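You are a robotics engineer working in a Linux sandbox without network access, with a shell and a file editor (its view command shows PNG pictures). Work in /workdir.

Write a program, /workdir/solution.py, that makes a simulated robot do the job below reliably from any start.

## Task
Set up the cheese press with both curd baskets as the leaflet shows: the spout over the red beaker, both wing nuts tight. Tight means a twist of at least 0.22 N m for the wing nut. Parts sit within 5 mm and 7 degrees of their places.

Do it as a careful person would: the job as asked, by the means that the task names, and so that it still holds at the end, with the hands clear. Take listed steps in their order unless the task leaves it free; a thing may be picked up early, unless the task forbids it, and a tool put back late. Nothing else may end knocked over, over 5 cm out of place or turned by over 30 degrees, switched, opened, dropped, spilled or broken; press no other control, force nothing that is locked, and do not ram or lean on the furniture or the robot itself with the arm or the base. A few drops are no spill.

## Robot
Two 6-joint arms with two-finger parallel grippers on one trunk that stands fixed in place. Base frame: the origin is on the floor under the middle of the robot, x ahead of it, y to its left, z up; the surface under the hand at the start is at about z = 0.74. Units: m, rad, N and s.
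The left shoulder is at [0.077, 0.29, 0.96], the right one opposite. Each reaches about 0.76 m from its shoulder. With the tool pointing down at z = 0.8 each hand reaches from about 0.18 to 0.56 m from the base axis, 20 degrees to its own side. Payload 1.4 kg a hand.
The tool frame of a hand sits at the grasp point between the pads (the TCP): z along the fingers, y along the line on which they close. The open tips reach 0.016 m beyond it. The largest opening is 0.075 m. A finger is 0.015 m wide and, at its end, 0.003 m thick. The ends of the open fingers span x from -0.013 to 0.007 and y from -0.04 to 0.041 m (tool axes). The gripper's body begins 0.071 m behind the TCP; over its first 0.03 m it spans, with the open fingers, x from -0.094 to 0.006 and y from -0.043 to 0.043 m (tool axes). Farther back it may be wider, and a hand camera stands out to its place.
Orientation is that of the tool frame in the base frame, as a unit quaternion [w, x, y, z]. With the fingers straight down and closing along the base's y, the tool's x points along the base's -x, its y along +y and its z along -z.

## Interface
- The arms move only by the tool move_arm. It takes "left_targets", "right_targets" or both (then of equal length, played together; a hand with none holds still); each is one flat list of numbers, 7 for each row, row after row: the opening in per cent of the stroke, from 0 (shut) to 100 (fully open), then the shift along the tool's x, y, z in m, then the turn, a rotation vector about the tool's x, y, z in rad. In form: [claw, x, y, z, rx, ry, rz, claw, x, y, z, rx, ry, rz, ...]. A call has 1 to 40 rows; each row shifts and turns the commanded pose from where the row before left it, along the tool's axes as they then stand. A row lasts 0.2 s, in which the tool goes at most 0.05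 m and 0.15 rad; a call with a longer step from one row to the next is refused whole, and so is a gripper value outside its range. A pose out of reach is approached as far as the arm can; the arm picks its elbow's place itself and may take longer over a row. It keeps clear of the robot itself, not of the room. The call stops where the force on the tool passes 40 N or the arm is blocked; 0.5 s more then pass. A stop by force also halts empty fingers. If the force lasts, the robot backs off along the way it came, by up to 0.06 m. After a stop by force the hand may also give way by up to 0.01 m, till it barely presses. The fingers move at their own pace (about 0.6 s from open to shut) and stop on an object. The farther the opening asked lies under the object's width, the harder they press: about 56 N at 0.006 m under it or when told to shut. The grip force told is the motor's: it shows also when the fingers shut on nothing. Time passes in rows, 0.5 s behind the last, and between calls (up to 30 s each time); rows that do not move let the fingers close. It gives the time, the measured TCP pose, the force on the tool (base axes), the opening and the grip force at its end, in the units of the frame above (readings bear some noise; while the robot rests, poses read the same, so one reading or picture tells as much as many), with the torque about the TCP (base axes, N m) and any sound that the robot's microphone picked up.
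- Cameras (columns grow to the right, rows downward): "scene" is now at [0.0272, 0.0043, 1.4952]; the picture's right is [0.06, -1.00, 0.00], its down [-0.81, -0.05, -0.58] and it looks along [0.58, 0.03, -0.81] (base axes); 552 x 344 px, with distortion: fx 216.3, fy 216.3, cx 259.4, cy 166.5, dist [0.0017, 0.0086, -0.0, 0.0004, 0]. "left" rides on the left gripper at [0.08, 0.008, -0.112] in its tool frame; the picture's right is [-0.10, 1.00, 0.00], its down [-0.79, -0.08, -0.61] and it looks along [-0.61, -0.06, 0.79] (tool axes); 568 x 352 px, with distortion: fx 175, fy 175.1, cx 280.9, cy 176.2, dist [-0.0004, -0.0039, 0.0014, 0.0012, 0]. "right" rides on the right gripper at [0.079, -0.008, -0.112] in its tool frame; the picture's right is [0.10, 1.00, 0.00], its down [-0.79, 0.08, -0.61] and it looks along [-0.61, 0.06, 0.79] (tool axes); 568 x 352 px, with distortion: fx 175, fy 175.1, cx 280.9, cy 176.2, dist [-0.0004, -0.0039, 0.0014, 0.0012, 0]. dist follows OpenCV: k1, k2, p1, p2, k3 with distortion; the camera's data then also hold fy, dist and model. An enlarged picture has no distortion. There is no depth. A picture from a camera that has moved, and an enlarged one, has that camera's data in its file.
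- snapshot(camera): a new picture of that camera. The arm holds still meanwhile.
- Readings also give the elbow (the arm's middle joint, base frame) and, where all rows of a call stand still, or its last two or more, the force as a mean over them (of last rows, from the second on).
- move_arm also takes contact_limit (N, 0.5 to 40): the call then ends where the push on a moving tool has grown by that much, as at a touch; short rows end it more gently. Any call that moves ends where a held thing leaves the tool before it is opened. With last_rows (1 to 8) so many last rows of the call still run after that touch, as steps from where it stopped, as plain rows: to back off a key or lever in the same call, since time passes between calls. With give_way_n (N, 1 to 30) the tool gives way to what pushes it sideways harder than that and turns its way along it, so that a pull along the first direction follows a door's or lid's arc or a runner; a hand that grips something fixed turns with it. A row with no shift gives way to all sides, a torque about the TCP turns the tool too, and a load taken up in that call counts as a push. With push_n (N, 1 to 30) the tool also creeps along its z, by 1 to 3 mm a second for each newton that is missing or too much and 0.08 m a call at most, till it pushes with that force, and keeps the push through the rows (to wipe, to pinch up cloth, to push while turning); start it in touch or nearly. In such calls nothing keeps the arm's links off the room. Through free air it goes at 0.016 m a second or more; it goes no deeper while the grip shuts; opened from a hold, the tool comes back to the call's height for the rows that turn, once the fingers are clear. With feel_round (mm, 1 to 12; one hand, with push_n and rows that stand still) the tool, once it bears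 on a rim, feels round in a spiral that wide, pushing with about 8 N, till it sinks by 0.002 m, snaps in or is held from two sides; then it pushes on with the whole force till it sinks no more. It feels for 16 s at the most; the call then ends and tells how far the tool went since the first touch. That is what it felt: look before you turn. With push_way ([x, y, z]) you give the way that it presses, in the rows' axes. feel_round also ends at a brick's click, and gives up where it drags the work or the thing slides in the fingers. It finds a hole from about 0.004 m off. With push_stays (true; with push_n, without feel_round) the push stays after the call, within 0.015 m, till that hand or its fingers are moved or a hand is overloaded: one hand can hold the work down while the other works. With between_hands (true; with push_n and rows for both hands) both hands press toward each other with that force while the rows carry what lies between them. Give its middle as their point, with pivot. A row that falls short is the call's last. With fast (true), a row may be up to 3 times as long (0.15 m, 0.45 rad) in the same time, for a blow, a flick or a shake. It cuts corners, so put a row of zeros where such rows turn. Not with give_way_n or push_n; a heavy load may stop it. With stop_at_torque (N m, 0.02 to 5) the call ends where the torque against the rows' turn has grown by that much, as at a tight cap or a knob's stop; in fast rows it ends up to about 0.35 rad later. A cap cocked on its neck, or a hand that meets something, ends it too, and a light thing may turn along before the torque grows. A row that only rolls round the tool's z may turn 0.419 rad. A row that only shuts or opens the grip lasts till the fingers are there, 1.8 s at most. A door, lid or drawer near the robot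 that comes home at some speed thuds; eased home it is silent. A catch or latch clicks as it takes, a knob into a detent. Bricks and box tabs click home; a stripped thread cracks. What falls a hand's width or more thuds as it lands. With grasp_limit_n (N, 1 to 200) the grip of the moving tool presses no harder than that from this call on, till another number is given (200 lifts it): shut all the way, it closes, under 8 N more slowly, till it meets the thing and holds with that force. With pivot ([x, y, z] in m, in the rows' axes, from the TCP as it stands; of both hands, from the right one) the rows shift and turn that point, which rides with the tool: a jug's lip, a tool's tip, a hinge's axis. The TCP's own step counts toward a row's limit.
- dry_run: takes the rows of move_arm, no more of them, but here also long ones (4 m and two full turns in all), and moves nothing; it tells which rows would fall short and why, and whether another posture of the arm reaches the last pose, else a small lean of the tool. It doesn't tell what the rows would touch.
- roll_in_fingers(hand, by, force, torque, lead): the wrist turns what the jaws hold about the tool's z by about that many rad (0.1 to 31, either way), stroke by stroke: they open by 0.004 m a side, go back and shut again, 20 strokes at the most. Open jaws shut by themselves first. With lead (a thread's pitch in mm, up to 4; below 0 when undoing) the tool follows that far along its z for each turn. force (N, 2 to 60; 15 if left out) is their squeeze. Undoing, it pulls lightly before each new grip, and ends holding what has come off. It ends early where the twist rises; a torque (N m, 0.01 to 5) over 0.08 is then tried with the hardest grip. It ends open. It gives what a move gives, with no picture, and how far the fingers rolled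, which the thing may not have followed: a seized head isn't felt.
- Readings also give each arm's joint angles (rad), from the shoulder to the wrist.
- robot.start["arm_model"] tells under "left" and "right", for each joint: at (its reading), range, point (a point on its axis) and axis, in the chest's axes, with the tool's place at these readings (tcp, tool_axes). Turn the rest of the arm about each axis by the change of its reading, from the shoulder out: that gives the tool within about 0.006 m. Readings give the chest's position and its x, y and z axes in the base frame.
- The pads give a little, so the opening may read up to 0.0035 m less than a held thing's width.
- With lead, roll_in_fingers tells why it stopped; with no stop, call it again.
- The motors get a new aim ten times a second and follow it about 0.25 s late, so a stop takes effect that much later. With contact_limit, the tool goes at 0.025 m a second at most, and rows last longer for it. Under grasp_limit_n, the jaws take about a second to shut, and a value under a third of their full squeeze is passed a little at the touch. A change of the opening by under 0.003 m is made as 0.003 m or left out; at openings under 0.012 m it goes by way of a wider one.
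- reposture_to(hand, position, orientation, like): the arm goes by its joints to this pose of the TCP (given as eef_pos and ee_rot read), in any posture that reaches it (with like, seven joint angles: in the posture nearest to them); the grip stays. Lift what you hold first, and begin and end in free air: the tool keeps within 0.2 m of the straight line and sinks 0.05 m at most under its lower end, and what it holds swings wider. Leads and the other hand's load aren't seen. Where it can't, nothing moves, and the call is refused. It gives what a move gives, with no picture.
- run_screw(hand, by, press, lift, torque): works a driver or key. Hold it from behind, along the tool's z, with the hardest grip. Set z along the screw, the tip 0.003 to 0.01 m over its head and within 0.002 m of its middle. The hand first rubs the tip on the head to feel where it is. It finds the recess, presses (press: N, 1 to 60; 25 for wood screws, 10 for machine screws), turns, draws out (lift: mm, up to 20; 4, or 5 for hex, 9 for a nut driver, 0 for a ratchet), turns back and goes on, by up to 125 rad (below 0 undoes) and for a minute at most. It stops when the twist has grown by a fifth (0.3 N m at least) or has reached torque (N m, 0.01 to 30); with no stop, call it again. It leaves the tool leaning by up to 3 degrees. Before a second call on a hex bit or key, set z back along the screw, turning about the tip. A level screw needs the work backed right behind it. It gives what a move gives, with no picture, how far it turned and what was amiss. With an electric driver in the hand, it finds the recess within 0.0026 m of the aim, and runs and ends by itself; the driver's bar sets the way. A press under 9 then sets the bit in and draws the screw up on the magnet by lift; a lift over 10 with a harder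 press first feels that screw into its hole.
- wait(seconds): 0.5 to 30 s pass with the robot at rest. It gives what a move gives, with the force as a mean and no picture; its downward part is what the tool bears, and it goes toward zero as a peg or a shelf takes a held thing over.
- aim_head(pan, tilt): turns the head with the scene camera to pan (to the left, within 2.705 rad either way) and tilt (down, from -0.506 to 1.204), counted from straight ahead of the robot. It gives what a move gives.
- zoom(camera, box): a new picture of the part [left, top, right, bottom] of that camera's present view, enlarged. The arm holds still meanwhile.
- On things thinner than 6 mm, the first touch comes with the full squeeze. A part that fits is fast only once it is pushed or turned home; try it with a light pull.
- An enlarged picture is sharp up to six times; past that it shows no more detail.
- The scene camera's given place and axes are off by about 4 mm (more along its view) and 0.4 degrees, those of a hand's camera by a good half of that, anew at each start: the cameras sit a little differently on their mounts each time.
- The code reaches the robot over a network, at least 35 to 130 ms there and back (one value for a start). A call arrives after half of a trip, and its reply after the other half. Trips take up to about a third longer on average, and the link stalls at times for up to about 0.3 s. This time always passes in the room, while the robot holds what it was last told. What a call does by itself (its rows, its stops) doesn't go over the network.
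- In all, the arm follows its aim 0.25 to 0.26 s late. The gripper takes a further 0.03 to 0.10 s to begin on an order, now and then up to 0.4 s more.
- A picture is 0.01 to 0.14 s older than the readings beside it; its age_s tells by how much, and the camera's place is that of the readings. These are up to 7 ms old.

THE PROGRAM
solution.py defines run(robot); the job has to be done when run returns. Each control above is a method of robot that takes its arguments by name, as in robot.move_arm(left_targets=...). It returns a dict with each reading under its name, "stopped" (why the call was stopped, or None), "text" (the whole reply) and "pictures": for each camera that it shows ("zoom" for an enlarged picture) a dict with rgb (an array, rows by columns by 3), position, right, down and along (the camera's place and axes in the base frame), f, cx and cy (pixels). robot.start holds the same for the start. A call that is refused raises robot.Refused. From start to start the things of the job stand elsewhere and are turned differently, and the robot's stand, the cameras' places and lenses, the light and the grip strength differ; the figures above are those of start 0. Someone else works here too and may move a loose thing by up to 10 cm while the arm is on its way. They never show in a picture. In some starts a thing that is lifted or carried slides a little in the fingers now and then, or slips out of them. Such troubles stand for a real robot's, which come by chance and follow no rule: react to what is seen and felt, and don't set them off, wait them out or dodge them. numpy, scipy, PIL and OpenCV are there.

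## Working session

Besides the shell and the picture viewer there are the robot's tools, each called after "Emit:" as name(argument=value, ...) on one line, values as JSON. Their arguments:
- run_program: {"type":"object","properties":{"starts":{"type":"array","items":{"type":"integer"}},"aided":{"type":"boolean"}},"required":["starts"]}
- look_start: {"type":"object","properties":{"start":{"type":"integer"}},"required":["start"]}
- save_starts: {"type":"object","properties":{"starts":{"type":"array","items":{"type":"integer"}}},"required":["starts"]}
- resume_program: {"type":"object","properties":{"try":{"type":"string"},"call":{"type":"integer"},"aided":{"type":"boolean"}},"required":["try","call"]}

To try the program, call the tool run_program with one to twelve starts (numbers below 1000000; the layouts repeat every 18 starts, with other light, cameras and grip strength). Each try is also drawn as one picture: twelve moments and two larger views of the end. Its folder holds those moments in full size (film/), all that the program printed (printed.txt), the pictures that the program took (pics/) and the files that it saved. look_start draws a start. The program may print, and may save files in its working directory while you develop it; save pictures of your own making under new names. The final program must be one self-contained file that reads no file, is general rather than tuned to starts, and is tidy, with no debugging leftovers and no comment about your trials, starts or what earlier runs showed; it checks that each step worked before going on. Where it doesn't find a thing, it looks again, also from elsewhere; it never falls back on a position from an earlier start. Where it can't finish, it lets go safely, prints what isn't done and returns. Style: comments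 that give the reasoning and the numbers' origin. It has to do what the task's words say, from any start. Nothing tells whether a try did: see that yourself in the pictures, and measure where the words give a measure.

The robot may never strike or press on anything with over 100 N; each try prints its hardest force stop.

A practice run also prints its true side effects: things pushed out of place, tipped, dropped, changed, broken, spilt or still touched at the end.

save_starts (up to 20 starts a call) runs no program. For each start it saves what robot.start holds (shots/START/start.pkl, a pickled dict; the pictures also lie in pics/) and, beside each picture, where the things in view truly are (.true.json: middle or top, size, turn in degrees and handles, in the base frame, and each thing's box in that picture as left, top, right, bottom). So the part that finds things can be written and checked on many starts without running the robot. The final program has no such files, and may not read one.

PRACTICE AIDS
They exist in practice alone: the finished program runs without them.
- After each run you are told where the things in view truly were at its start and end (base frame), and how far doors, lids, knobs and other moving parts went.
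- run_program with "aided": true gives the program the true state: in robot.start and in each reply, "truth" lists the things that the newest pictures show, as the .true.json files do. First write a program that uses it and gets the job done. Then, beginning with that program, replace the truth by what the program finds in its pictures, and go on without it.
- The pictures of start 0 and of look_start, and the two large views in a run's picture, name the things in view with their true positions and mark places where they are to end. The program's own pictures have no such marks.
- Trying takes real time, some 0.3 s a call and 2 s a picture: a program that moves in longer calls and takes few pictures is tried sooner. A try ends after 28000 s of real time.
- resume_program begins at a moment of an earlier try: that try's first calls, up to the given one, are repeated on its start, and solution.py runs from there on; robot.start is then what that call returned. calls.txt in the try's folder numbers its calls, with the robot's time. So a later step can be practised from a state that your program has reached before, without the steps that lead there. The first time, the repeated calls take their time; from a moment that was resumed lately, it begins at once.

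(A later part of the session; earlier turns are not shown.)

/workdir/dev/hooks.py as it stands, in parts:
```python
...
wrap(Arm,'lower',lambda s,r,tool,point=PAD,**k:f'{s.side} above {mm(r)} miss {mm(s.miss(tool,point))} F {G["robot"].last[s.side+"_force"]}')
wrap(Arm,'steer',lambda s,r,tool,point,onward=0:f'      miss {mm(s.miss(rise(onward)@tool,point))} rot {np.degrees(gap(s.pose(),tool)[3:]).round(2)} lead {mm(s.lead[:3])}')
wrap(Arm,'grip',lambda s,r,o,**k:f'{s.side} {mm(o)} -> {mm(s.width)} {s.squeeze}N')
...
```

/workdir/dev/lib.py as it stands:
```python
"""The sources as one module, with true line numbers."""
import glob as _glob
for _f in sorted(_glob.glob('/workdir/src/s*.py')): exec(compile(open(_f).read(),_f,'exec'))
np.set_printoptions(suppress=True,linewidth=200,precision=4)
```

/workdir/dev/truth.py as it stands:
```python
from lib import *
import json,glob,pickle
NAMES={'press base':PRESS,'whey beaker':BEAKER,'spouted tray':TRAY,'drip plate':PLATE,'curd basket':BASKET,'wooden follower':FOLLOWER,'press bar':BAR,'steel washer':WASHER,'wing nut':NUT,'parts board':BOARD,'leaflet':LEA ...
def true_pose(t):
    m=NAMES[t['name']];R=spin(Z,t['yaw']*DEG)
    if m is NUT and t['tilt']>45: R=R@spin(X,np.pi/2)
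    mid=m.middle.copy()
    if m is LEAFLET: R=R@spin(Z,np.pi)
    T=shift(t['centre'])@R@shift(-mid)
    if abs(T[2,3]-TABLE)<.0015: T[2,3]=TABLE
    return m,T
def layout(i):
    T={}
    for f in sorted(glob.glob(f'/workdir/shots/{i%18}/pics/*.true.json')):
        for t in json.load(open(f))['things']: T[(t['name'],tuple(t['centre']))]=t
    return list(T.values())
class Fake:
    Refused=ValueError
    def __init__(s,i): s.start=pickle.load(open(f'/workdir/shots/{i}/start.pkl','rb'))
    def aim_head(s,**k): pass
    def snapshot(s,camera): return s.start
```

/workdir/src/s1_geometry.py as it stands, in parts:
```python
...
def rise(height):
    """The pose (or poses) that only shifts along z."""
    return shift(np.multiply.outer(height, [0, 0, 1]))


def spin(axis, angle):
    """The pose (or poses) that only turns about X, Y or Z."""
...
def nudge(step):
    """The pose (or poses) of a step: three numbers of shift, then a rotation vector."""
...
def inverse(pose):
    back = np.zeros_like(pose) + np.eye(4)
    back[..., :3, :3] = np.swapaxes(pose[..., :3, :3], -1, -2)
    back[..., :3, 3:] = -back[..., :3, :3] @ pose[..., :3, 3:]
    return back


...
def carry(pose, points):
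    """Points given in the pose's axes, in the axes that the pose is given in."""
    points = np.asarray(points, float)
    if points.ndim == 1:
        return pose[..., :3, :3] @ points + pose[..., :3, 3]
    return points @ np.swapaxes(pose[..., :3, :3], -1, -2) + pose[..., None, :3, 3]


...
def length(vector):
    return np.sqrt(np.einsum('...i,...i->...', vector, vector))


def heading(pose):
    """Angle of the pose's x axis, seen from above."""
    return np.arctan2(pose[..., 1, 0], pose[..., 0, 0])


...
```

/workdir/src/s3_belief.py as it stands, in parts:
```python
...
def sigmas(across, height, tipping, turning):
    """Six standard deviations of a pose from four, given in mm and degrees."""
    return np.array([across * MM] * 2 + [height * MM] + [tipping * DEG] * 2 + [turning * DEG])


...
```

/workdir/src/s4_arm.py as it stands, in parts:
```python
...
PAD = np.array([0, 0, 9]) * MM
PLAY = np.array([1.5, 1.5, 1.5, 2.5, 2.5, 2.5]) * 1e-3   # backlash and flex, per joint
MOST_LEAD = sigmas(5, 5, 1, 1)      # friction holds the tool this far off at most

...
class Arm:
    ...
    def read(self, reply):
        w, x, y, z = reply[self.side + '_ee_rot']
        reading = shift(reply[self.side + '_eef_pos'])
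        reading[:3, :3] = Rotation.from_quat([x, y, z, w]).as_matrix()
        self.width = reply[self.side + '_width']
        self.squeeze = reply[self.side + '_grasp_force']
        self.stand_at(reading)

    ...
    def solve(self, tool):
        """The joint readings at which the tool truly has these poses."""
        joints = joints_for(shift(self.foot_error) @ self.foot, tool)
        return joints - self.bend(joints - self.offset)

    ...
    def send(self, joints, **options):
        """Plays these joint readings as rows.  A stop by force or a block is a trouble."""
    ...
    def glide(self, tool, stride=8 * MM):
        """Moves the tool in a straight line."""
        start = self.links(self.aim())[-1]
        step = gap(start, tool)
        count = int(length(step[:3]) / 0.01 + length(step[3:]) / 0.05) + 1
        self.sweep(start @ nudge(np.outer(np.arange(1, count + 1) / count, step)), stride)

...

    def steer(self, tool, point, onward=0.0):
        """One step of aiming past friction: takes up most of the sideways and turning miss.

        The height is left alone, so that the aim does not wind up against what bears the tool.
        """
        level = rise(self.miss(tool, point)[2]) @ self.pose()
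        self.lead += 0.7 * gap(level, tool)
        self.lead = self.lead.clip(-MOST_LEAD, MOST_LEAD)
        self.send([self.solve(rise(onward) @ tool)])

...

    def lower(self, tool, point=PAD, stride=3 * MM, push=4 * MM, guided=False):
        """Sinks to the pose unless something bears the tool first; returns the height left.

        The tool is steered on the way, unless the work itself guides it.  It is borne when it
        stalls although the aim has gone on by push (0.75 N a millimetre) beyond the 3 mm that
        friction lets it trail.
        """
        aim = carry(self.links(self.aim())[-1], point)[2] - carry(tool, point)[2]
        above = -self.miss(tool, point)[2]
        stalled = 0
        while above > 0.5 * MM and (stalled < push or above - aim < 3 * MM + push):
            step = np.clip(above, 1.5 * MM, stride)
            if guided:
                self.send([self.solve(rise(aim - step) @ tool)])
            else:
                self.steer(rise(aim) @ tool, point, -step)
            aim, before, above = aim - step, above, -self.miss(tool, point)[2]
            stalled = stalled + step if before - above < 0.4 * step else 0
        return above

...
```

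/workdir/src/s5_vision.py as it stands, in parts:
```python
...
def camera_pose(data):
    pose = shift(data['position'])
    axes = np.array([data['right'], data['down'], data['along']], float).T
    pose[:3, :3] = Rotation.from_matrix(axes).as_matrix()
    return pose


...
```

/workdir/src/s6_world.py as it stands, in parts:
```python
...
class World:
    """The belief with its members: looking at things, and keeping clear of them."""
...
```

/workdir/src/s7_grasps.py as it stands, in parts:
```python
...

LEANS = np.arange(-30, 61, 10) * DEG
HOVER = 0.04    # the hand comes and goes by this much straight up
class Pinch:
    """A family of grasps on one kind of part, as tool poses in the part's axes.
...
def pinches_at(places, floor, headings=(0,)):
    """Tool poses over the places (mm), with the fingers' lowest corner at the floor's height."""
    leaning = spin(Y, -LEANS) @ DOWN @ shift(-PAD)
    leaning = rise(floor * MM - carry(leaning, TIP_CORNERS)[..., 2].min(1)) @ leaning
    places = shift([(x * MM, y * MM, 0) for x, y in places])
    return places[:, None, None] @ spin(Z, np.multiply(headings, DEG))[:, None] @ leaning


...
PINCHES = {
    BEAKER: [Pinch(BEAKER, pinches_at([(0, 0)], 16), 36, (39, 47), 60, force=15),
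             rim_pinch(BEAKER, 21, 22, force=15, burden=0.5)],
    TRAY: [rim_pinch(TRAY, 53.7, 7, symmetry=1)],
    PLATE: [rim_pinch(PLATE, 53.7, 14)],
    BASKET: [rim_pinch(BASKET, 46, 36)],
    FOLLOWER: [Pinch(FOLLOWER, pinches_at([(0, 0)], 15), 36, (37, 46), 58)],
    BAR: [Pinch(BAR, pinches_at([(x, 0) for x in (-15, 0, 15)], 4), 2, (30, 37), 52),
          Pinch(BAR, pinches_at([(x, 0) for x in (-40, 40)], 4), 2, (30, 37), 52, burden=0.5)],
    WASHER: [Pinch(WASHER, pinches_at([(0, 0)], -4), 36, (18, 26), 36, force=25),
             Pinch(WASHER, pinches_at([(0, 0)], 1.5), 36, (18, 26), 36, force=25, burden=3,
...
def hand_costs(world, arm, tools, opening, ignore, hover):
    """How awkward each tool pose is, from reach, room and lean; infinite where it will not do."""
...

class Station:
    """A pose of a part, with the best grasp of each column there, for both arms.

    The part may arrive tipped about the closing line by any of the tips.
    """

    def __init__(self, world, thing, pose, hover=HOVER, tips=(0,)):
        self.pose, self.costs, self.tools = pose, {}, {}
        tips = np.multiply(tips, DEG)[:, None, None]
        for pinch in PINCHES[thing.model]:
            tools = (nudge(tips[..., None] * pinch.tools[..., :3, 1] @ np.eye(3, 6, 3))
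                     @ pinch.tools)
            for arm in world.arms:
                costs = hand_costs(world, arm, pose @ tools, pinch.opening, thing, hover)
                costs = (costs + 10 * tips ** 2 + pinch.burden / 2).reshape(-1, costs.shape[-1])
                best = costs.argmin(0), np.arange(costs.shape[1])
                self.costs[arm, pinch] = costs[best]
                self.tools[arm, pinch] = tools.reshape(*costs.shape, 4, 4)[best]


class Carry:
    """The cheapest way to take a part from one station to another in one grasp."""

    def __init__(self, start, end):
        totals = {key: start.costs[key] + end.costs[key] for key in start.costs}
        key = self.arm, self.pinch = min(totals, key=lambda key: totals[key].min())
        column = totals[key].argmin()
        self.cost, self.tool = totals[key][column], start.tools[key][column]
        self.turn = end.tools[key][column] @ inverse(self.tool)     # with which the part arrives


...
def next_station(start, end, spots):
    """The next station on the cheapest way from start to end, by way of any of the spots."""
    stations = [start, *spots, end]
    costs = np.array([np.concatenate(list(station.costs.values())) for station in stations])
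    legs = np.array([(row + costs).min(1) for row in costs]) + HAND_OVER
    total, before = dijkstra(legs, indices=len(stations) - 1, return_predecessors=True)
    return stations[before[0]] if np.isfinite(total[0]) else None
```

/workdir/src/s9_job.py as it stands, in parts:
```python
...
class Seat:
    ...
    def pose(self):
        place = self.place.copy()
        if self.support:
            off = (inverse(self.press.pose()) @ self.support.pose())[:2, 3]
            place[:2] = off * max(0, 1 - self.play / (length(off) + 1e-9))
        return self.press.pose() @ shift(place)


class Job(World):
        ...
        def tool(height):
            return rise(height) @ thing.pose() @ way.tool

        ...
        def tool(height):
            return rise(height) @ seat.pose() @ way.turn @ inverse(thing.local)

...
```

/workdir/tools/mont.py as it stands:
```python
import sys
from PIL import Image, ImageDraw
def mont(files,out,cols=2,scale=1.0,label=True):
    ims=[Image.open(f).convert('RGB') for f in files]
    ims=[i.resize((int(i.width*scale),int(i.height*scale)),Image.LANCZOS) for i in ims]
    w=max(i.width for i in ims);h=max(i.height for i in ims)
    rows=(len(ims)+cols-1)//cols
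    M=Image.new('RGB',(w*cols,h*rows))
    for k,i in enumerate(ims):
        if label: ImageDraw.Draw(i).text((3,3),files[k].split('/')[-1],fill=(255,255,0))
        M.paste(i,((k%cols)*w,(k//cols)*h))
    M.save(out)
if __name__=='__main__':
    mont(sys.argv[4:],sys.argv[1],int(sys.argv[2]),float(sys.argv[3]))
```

```bash
cd /workdir/dev; cat > t9.py <<'E'
from truth import *
import lib
def mk(xs,leans):
    lib.LEANS=np.array(leans)*DEG
    return Pinch(BAR,pinches_at([(x,0) for x in xs],4),2,(30,37),52)
P={x:mk((-x,x),range(-50,71,5)) for x in (0,20,40,60,75)}
for i in range(18):
    w=World(Fake(i))
    for t in layout(i): w.add(*true_pose(t),sigmas(1,1,1,1))
    press=[t for t in w.things if t.model is PRESS][0];th=[t for t in w.things if t.model is BAR][0]
    goal=press.pose()@rise(.186);out=[]
    for m,p in ((BASKET,62),(BASKET,126)): w.add(m,press.pose()@rise(p*MM),sigmas(1,1,1,1))
    for x,p in P.items():
        PINCHES[BAR]=[p]
        a=Station(w,th,th.pose());b=Station(w,th,goal,.050);c=Carry(a,b)
        can=lambda s:''.join(sorted({k[0].side[0] for k in s.costs if np.isfinite(s.costs[k].min())}))
        out.append(f"{x}:"+(f"{c.arm.side[0]}{c.cost:.1f}@{np.degrees(np.arcsin(-(b.pose@c.turn@c.tool)[2,0])):.0f}" if c.cost<1e9 else f"[{can(a)}>{can(b)}]"))
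    print(i,'press',press.pose()[:2,3].round(2),round(np.degrees(heading(press.pose()))),'bar',th.pose()[:2,3].round(2),round(np.degrees(heading(th.pose()))),*out)
E
python t9.py
```

```text
0 press [0.39 0.15] 92 bar [ 0.34 -0.3 ] 12 0:r2.5@45 20:[r>lr] 40:[r>lr] 60:[r>lr] 75:[r>lr]
1 press [0.45 0.04] -175 bar [ 0.55 -0.38] -176 0:r1.3@35 20:r1.2@30 40:r1.1@30 60:r0.9@25 75:r0.9@20
2 press [0.37 0.11] 178 bar [ 0.42 -0.36] 6 0:r1.8@45 20:r1.7@40 40:r1.7@40 60:r1.5@35 75:r1.5@35
3 press [0.48 0.18] 90 bar [ 0.43 -0.3 ] -157 0:[r>l] 20:[r>lr] 40:[r>lr] 60:[r>lr] 75:[r>lr]
4 press [0.5  0.15] -85 bar [ 0.31 -0.31] 54 0:[r>l] 20:[r>l] 40:[r>lr] 60:[r>lr] 75:[r>lr]
5 press [0.42 0.06] 89 bar [ 0.48 -0.34] 3 0:r1.5@35 20:r1.4@35 40:r1.3@30 60:r1.1@25 75:r1.1@25
6 press [0.53 0.06] -96 bar [ 0.39 -0.35] 8 0:[r>r] 20:[r>lr] 40:r4.5@50 60:r3.6@50 75:[r>r]
7 press [0.55 0.05] -90 bar [ 0.49 -0.44] -62 0:[r>] 20:[r>lr] 40:[r>lr] 60:[r>lr] 75:[r>lr]
8 press [0.47 0.21] -79 bar [ 0.51 -0.24] -103 0:[r>l] 20:[r>l] 40:[r>l] 60:[r>lr] 75:[r>lr]
9 press [0.38 0.09] -10 bar [ 0.34 -0.34] -173 0:r2.1@-25 20:r2.0@-25 40:r2.1@-25 60:r2.2@-25 75:r2.6@-20
10 press [0.35 0.07] -88 bar [ 0.4  -0.44] 138 0:r0.9@25 20:r0.9@25 40:r0.9@20 60:r0.8@20 75:r0.8@20
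11 press [0.45 0.15] -90 bar [ 0.45 -0.3 ] -178 0:[r>lr] 20:r2.8@50 40:r2.4@50 60:r2.2@45 75:r2.0@45
12 press [0.47 0.13] -9 bar [ 0.42 -0.28] -1 0:[r>l] 20:[r>lr] 40:[r>lr] 60:[r>lr] 75:[r>lr]
13 press [0.54 0.1 ] 0 bar [ 0.45 -0.48] 176 0:[r>lr] 20:[r>lr] 40:[r>lr] 60:r2.5@50 75:r2.2@50
14 press [0.4 0.2] -90 bar [ 0.48 -0.27] 121 0:[r>lr] 20:[r>lr] 40:[r>lr] 60:[r>lr] 75:r1.9@40
15 press [0.49 0.16] -88 bar [ 0.54 -0.32] -104 0:[r>l] 20:[r>lr] 40:[r>lr] 60:[r>lr] 75:[r>lr]
16 press [0.49 0.06] 4 bar [ 0.38 -0.43] 23 0:r1.8@45 20:r1.7@40 40:r1.6@40 60:r1.3@35 75:r1.2@35
17 press [0.4  0.16] -91 bar [ 0.37 -0.36] 133 0:r2.1@50 20:r2.3@45 40:r1.8@40 60:r1.6@40 75:r1.4@35
```

```bash
cd /workdir; python - <<'E'
p='src/s7_grasps.py';s=open(p).read()
a=s.index('class Station:');b=s.index('class Carry:')
s=s[:a]+'''class Station:
    """A pose of a part, with the best grasp of each column there, for both arms.

    The part may arrive tipped about the closing line by any of the tips, and turned about its
    own axis by any of the spins (degrees).
    """

    def __init__(self, world, thing, pose, hover=HOVER, tips=(0,), spins=(0,)):
        self.pose, self.costs, self.tools = pose, {}, {}
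        tips = np.multiply(tips, DEG)[:, None, None]
        spins = spin(Z, np.multiply(spins, DEG))[:, None, None, None]
        for pinch in PINCHES[thing.model]:
            tipping = nudge(tips[..., None] * pinch.tools[..., :3, 1] @ np.eye(3, 6, 3))
            tools = spins @ tipping @ pinch.tools
            for arm in world.arms:
                costs = hand_costs(world, arm, pose @ tools, pinch.opening, thing, hover)
                costs = (costs + 10 * tips ** 2 + pinch.burden / 2).reshape(-1, costs.shape[-1])
                best = costs.argmin(0), np.arange(costs.shape[1])
                self.costs[arm, pinch] = costs[best]
                self.tools[arm, pinch] = tools.reshape(*costs.shape, 4, 4)[best]


'''+s[b:]
s=s.replace('''    BAR: [Pinch(BAR, pinches_at([(x, 0) for x in (-15, 0, 15)], 4), 2, (30, 37), 52),
          Pinch(BAR, pinches_at([(x, 0) for x in (-40, 40)], 4), 2, (30, 37), 52, burden=0.5)],
''','''    BAR: [Pinch(BAR, pinches_at([(-x, 0), (x, 0)], 4), 2, (30, 37), 52, burden=(x / 45) ** 2)
          for x in (5, 20, 40, 60)],
''')
s=s.replace("LEANS = np.arange(-30, 61, 10) * DEG","LEANS = np.r_[-50:30:10, 30:61:5] * DEG")
s=s.replace('''    """The next station on the cheapest way from start to end, by way of any of the spots."""''','''    """The cost of the cheapest way from start to end by any of the spots, and its next station."""''')
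s=s.replace("    return stations[before[0]] if np.isfinite(total[0]) else None\n","    return total[0], stations[max(before[0], 0)]\n\n\n")
open(p,'w').write(s)

p='src/s4_arm.py';s=open(p).read()
a=s.index('    def steer(');b=s.index('    def lower(')
s=s[:a]+'''    def steer(self, tool, point, onward=0.0, free=False):
        """One step of aiming past friction: takes up most of the miss.

        Except in free air the height is left alone, so that the aim does not wind up against
        what bears the tool.
        """
        level = rise(0 if free else self.miss(tool, point)[2]) @ self.pose()
        self.lead += 0.7 * gap(level, tool)
        self.lead = self.lead.clip(-MOST_LEAD, MOST_LEAD)
        self.send([self.solve(rise(onward) @ tool)])

    def settle(self, tool, point=PAD, within=0.5 * MM, tries=6):
        """Moves to the pose and steers till the point is over its place, at about its height."""
        self.glide(tool)
        for _ in range(tries):
            miss, turn = self.miss(tool, point), length(gap(self.pose(), tool)[3:])
            off_height = abs(miss[2]) > within + 1.5 * MM
            if length(miss[:2]) < within and turn < 15 * within and not off_height:
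                break
            self.steer(tool, point, free=off_height)

'''+s[b:]
s=s.replace("MOST_LEAD = sigmas(5, 5, 1, 1) ","MOST_LEAD = sigmas(6, 6, 1, 1) ")
open(p,'w').write(s)
p='dev/hooks.py';s=open(p).read()
s=s.replace("lambda s,r,tool,point,onward=0:","lambda s,r,tool,point,onward=0,free=0:")
open(p,'w').write(s)
E
cat > /workdir/dev/t10.py <<'E'
from truth import *
rows={}
for i in range(18):
    for t in layout(i): rows.setdefault(t['name'],[]).append(t['centre']+[t['yaw'],t['tilt']])
for k,v in rows.items():
    v=np.array(v);print(k,len(v),v.min(0).round(3),v.max(0).round(3))
print(np.array(rows['wing nut']))
E
cd dev; python t10.py; rm -f /workdir/view/*; cd ..; python tools/mont.py view/a.png 2 1.6 shots/2/pics/000_scene.png shots/10/pics/000_scene.png shots/13/pics/000_scene.png shots/7/pics/000_scene.png
```

```text
press base 18 [   0.331    0.032    0.851 -175.       0.   ] [  0.535   0.204   0.851 178.      0.   ]
whey beaker 18 [   0.192   -0.101    0.756 -174.       0.   ] [  0.593   0.47    0.756 176.      0.   ]
spouted tray 18 [   0.229   -0.16     0.749 -156.       0.   ] [  0.455   0.002   0.749 102.      0.   ]
drip plate 18 [   0.334   -0.265    0.752 -177.       0.   ] [  0.682  -0.013   0.752 129.      0.   ]
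curd basket 36 [   0.21     0.227    0.766 -177.       0.   ] [  0.683   0.475   0.766 164.      0.   ]
wooden follower 36 [   0.247    0.255    0.756 -179.       0.   ] [  0.673   0.655   0.756 173.      0.   ]
press bar 18 [   0.311   -0.475    0.749 -178.       0.   ] [  0.548  -0.235   0.749 176.      0.   ]
steel washer 36 [   0.309   -0.293    0.757 -102.       0.   ] [  0.578  -0.113   0.757 -71.      0.   ]
wing nut 36 [   0.18    -0.408    0.748 -153.       0.   ] [  0.68    0.131   0.759 170.     90.   ]
parts board 18 [   0.284   -0.297    0.748 -102.       0.   ] [  0.506  -0.11    0.748 -71.      0.   ]
leaflet 2 [  0.725   0.116   0.873 -86.      0.   ] [  0.73    0.17    0.873 -83.      0.   ]
[[   0.536   -0.1      0.748  101.      90.   ]
 [   0.232   -0.17     0.756   33.      90.   ]
 [   0.492   -0.257    0.748  -90.      90.   ]
 [   0.312   -0.288    0.759  -93.       0.   ]
 [   0.187    0.05     0.748  147.      90.   ]
 [   0.591   -0.121    0.748  -75.      90.   ]
 [   0.298   -0.193    0.748  -86.      90.   ]
 [   0.607   -0.166    0.748  -25.      90.   ]
 [   0.213   -0.029    0.748   90.      90.   ]
 [   0.258   -0.152    0.748  -60.      90.   ]
 [   0.574   -0.205    0.748 -151.      90.   ]
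 [   0.624   -0.271    0.748 -153.      90.   ]
 [   0.553   -0.328    0.748   17.      90.   ]
 [   0.273    0.056    0.748  -99.      90.   ]
 [   0.545   -0.126    0.748  120.      90.   ]
 [   0.352   -0.35     0.748   38.      90.   ]
 [   0.274   -0.116    0.756  -51.      90.   ]
 [   0.283    0.035    0.748   -9.      90.   ]
 [   0.239   -0.408    0.748  170.      90.   ]
 [   0.547   -0.229    0.748  145.      90.   ]
 [   0.18     0.112    0.748   65.      90.   ]
 [   0.431   -0.292    0.748  162.      90.   ]
 [   0.32    -0.204    0.748 -130.      90.   ]
 [   0.591    0.114    0.748   38.      90.   ]
 [   0.481   -0.404    0.748 -131.      90.   ]
 [   0.288   -0.351    0.748   44.      90.   ]
 [   0.68    -0.313    0.748  103.      90.   ]
 [   0.333   -0.276    0.748 -112.      90.   ]
 [   0.201   -0.188    0.748  -79.      90.   ]
 [   0.231    0.131    0.748   -7.      90.   ]
 [   0.47    -0.046    0.748  108.      90.   ]
 [   0.279    0.069    0.748  -25.      90.   ]
 [   0.609   -0.235    0.748   96.      90.   ]
 [   0.259   -0.319    0.748   27.      90.   ]
 [   0.192   -0.221    0.748  149.      90.   ]
 [   0.33    -0.22     0.748   13.      90.   ]]
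```

View /workdir/view/a.png

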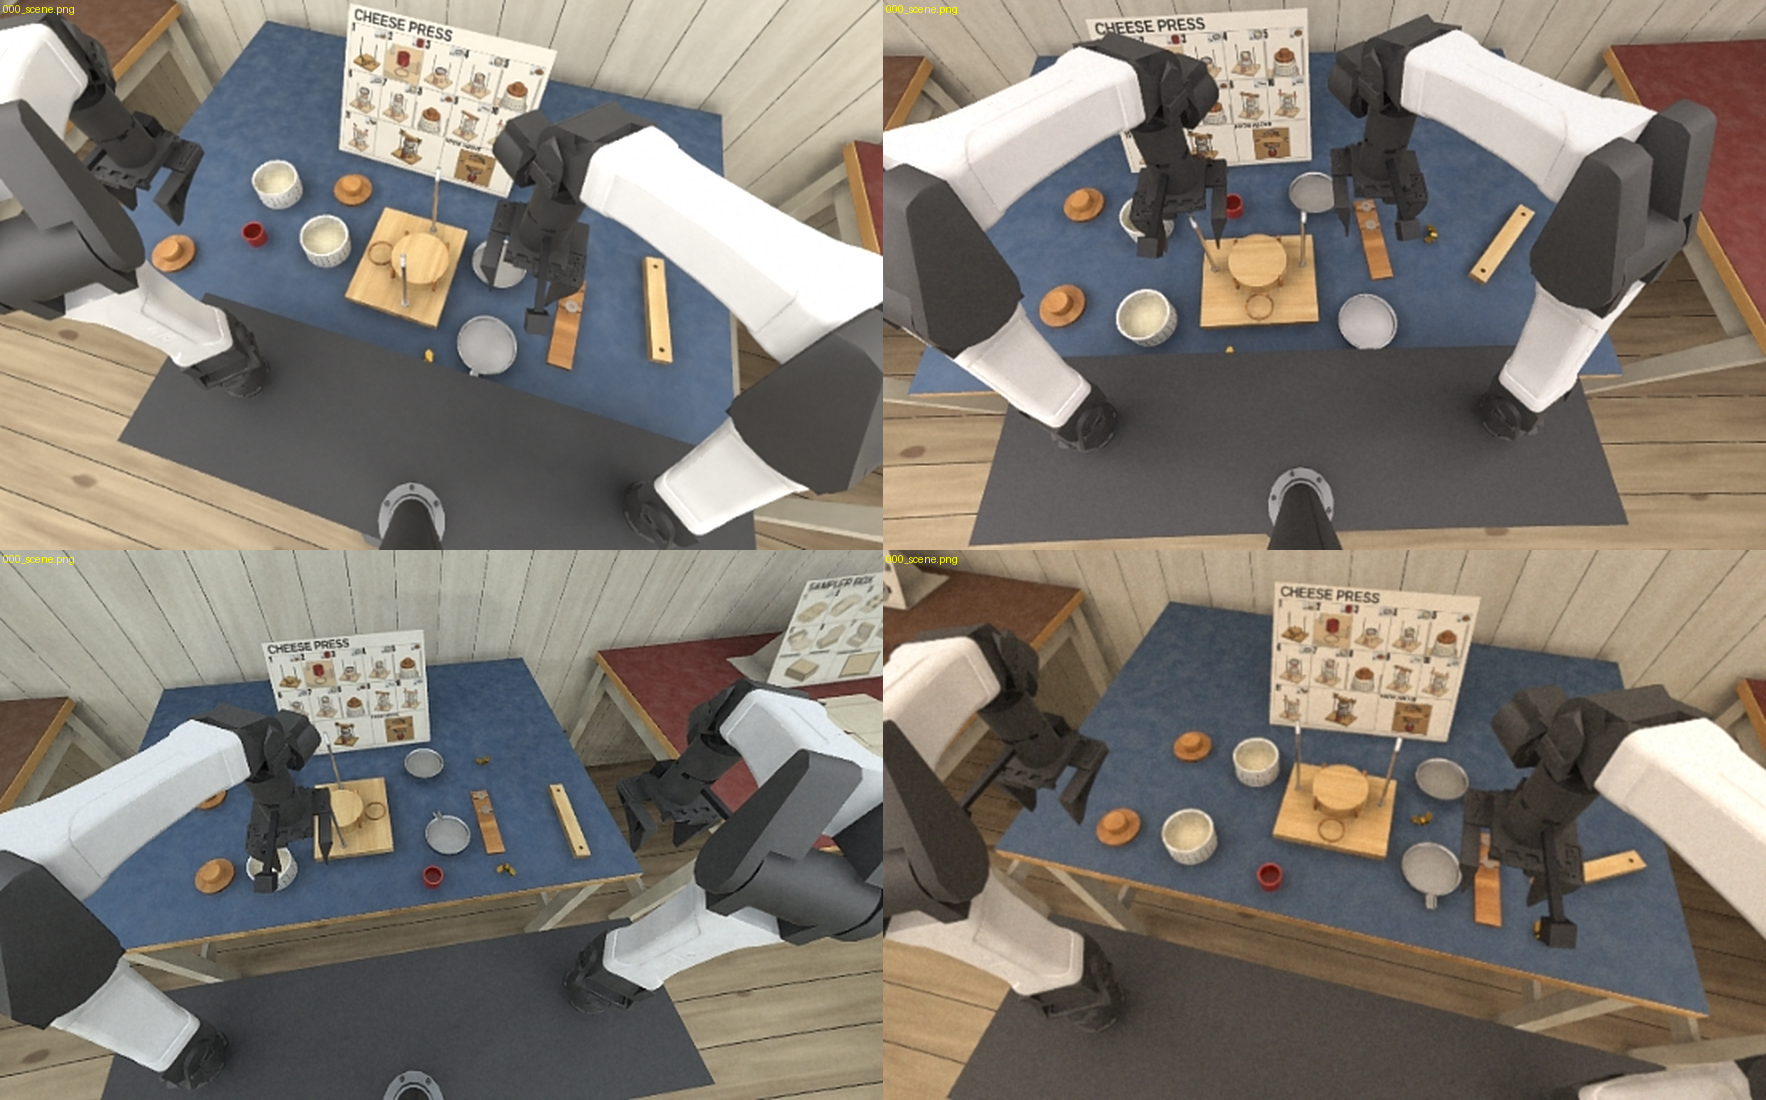

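```bash
cd /workdir; rm -f view/*; python tools/mont.py view/b.png 2 1.5 shots/2/pics/000_right.png shots/10/pics/000_left.png shots/13/pics/000_right.png shots/7/pics/000_right.png; ls runs/016_start1 runs/016_start1/film | head -40
```

```text
runs/016_start1:
cal.pkl
calls.txt
film
film.png
fits
log.txt
part1.pkl
part2.pkl
part3.pkl
part4.pkl
part5.pkl
part6.pkl
part7.pkl
part8.pkl
part9.pkl
pics
printed.txt
sends.pkl
solution.py

runs/016_start1/film:
00_0s.png
01_31s.png
02_68s.png
03_106s.png
04_153s.png
05_197s.png
06_249s.png
07_311s.png
08_389s.png
09_412s.png
10_463s.png
11_511s.png
```

View /workdir/view/b.png

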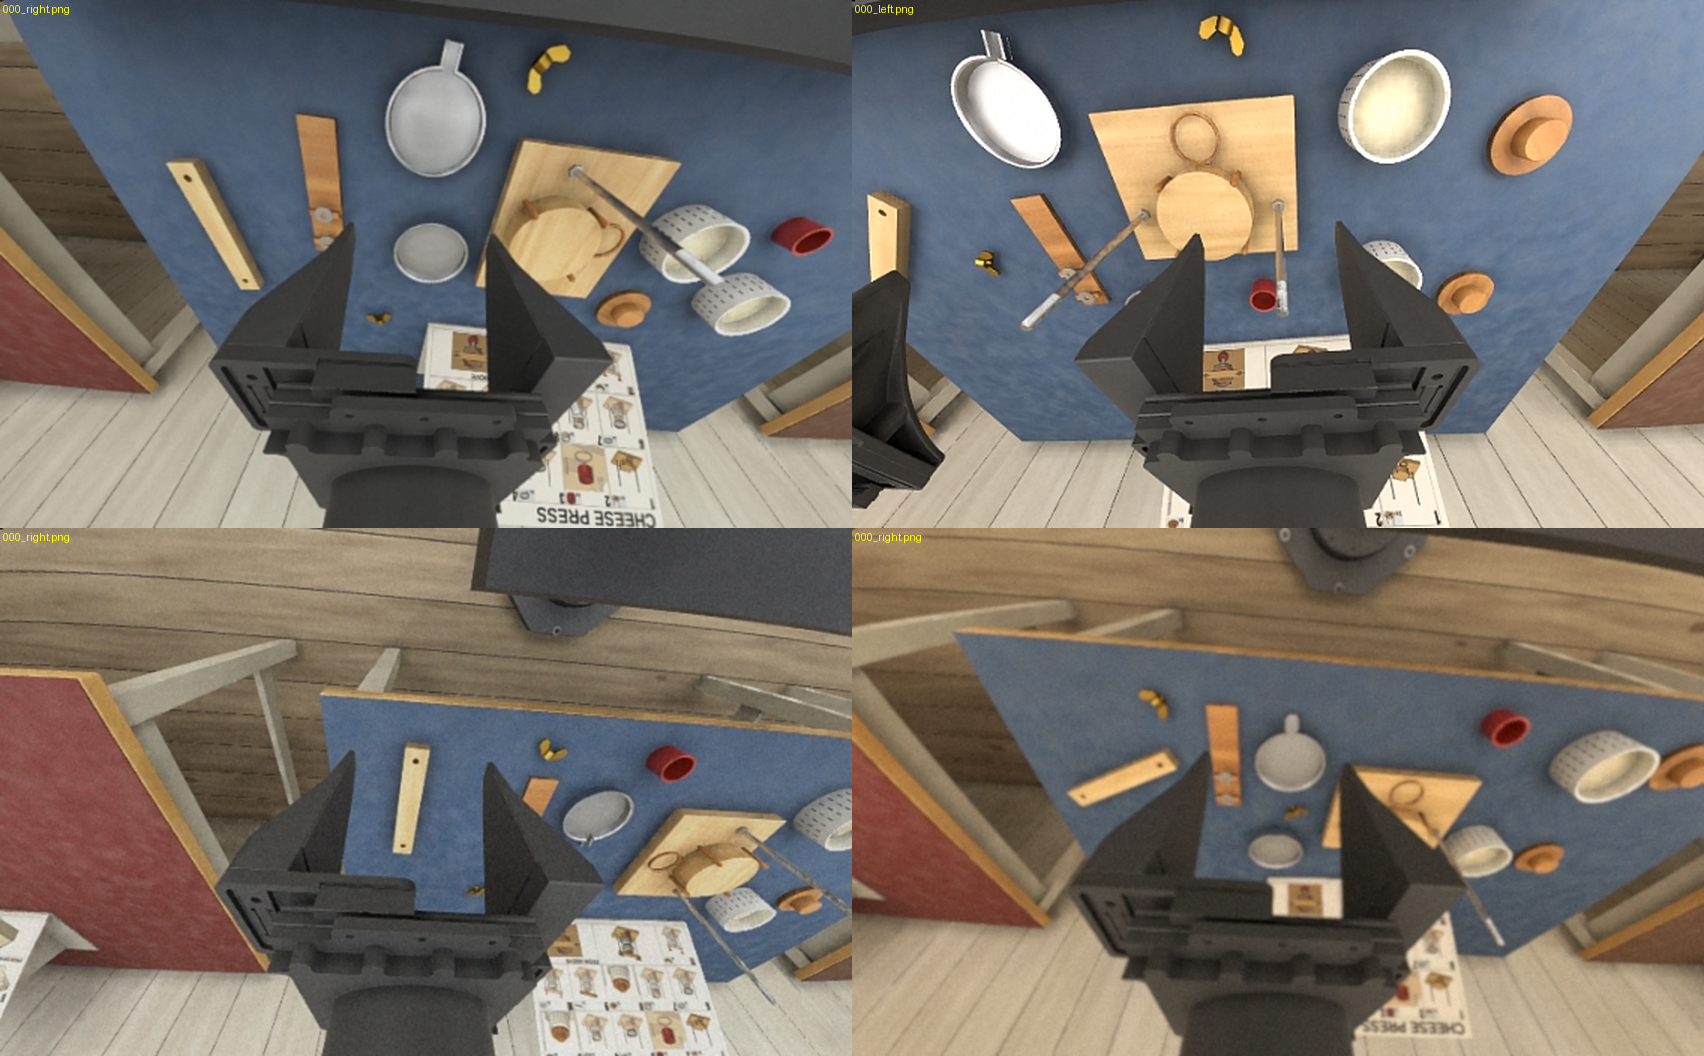

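```bash
cd /workdir/dev; cat > t11.py <<'E'
from truth import *
for i in range(18):
    d=Fake(i).start['pictures']['scene'];T=camera_pose(d);rgb=d['rgb'].astype(float)
    out=[]
    for y in(-.12,0,.12):
        xs=np.arange(.08,.2,.0005);P=np.c_[xs,0*xs+y,0*xs+.893];L=carry(inverse(T),P);px=d['f']*L[:,:2]/L[:,2:]+[d['cx'],d['cy']]
        v=cv2.remap(rgb.astype(np.float32),px[None].astype(np.float32),None,cv2.INTER_LINEAR)[0]
        g=length(v-v[:10].mean(0));k=np.argmax(g>14);out.append(round(xs[k],3))
    print(i,out,Fake(i).start['chest position'],d['position'],[Fake(i).start[s+'_eef_pos'] for s in('left','right')])
E
python t11.py
```

```text
0 [np.float64(0.163), np.float64(0.165), np.float64(0.161)] [-0.0001, 0.0, 0.96] [0.0272 0.0043 1.4952] [[0.3023, 0.1404, 0.9997], [0.2561, -0.0917, 1.0073]]
1 [np.float64(0.156), np.float64(0.156), np.float64(0.157)] [-0.0001, 0.0003, 0.9599] [0.0066 0.0202 1.4791] [[0.2818, 0.4332, 0.9711], [0.2366, -0.4893, 0.9733]]
2 [np.float64(0.15), np.float64(0.15), np.float64(0.151)] [0.0001, -0.0, 0.9601] [0.014  0.0189 1.4843] [[0.2352, 0.4905, 0.9787], [0.2672, -0.0576, 0.9726]]
3 [np.float64(0.162), np.float64(0.158), np.float64(0.157)] [-0.0001, -0.0, 0.96] [0.0152 0.02   1.4858] [[0.3313, 0.2142, 0.9728], [0.2778, -0.4397, 1.0031]]
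4 [np.float64(0.163), np.float64(0.163), np.float64(0.163)] [-0.0, -0.0, 0.96] [0.0215 0.007  1.4891] [[0.2767, 0.1868, 1.0148], [0.3066, -0.1308, 0.9991]]
5 [np.float64(0.157), np.float64(0.157), np.float64(0.157)] [-0.0, 0.0, 0.96] [0.023  0.0188 1.4931] [[0.2698, 0.449, 0.9713], [0.252, -0.4761, 0.9716]]
6 [np.float64(0.15), np.float64(0.156), np.float64(0.13)] [0.0001, -0.0001, 0.9599] [0.0237 0.0059 1.4913] [[0.2574, 0.0952, 1.0129], [0.2552, -0.0937, 1.0003]]
7 [np.float64(0.127), np.float64(0.156), np.float64(0.157)] [-0.0002, 0.0001, 0.9598] [0.0228 0.0162 1.4921] [[0.2817, 0.4353, 0.9693], [0.2823, -0.179, 1.0017]]
8 [np.float64(0.157), np.float64(0.158), np.float64(0.156)] [-0.0001, -0.0001, 0.96] [0.024  0.0078 1.4919] [[0.2904, 0.1636, 1.0271], [0.2709, -0.0354, 0.9713]]
9 [np.float64(0.155), np.float64(0.157), np.float64(0.156)] [0.0001, 0.0001, 0.9599] [0.0176 0.0033 1.4851] [[0.2635, 0.0748, 0.9979], [0.3064, -0.3, 0.9972]]
10 [np.float64(0.15), np.float64(0.155), np.float64(0.156)] [0.0, 0.0001, 0.9602] [ 0.0154 -0.0019  1.4831] [[0.2992, 0.1477, 0.9724], [0.3157, -0.1107, 0.9721]]
11 [np.float64(0.159), np.float64(0.159), np.float64(0.157)] [-0.0001, -0.0001, 0.96] [0.0247 0.009  1.4927] [[0.2889, 0.1631, 1.0191], [0.2663, -0.0594, 1.0066]]
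12 [np.float64(0.158), np.float64(0.16), np.float64(0.161)] [0.0, -0.0, 0.9599] [0.0228 0.0106 1.4909] [[0.2669, 0.4532, 1.008], [0.3045, -0.1361, 0.9728]]
13 [np.float64(0.156), np.float64(0.155), np.float64(0.154)] [0.0001, 0.0001, 0.9601] [ 0.0248 -0.0103  1.4931] [[0.3055, 0.1356, 0.973], [0.251, -0.4773, 0.9713]]
14 [np.float64(0.157), np.float64(0.154), np.float64(0.157)] [0.0001, -0.0002, 0.9601] [0.0144 0.0198 1.485 ] [[0.3005, 0.3114, 0.9712], [0.2689, -0.0332, 0.9713]]
15 [np.float64(0.148), np.float64(0.149), np.float64(0.152)] [0.0, 0.0001, 0.9602] [0.0147 0.014  1.4838] [[0.225, 0.4993, 0.9663], [0.2882, -0.4189, 0.9696]]
16 [np.float64(0.158), np.float64(0.158), np.float64(0.157)] [0.0, 0.0001, 0.9602] [0.0289 0.0126 1.4986] [[0.3164, 0.1047, 0.9739], [0.2319, -0.495, 0.9717]]
17 [np.float64(0.16), np.float64(0.163), np.float64(0.161)] [0.0001, 0.0001, 0.96] [0.015  0.0123 1.4837] [[0.3612, 0.213, 0.9717], [0.2578, -0.0886, 1.0276]]
```

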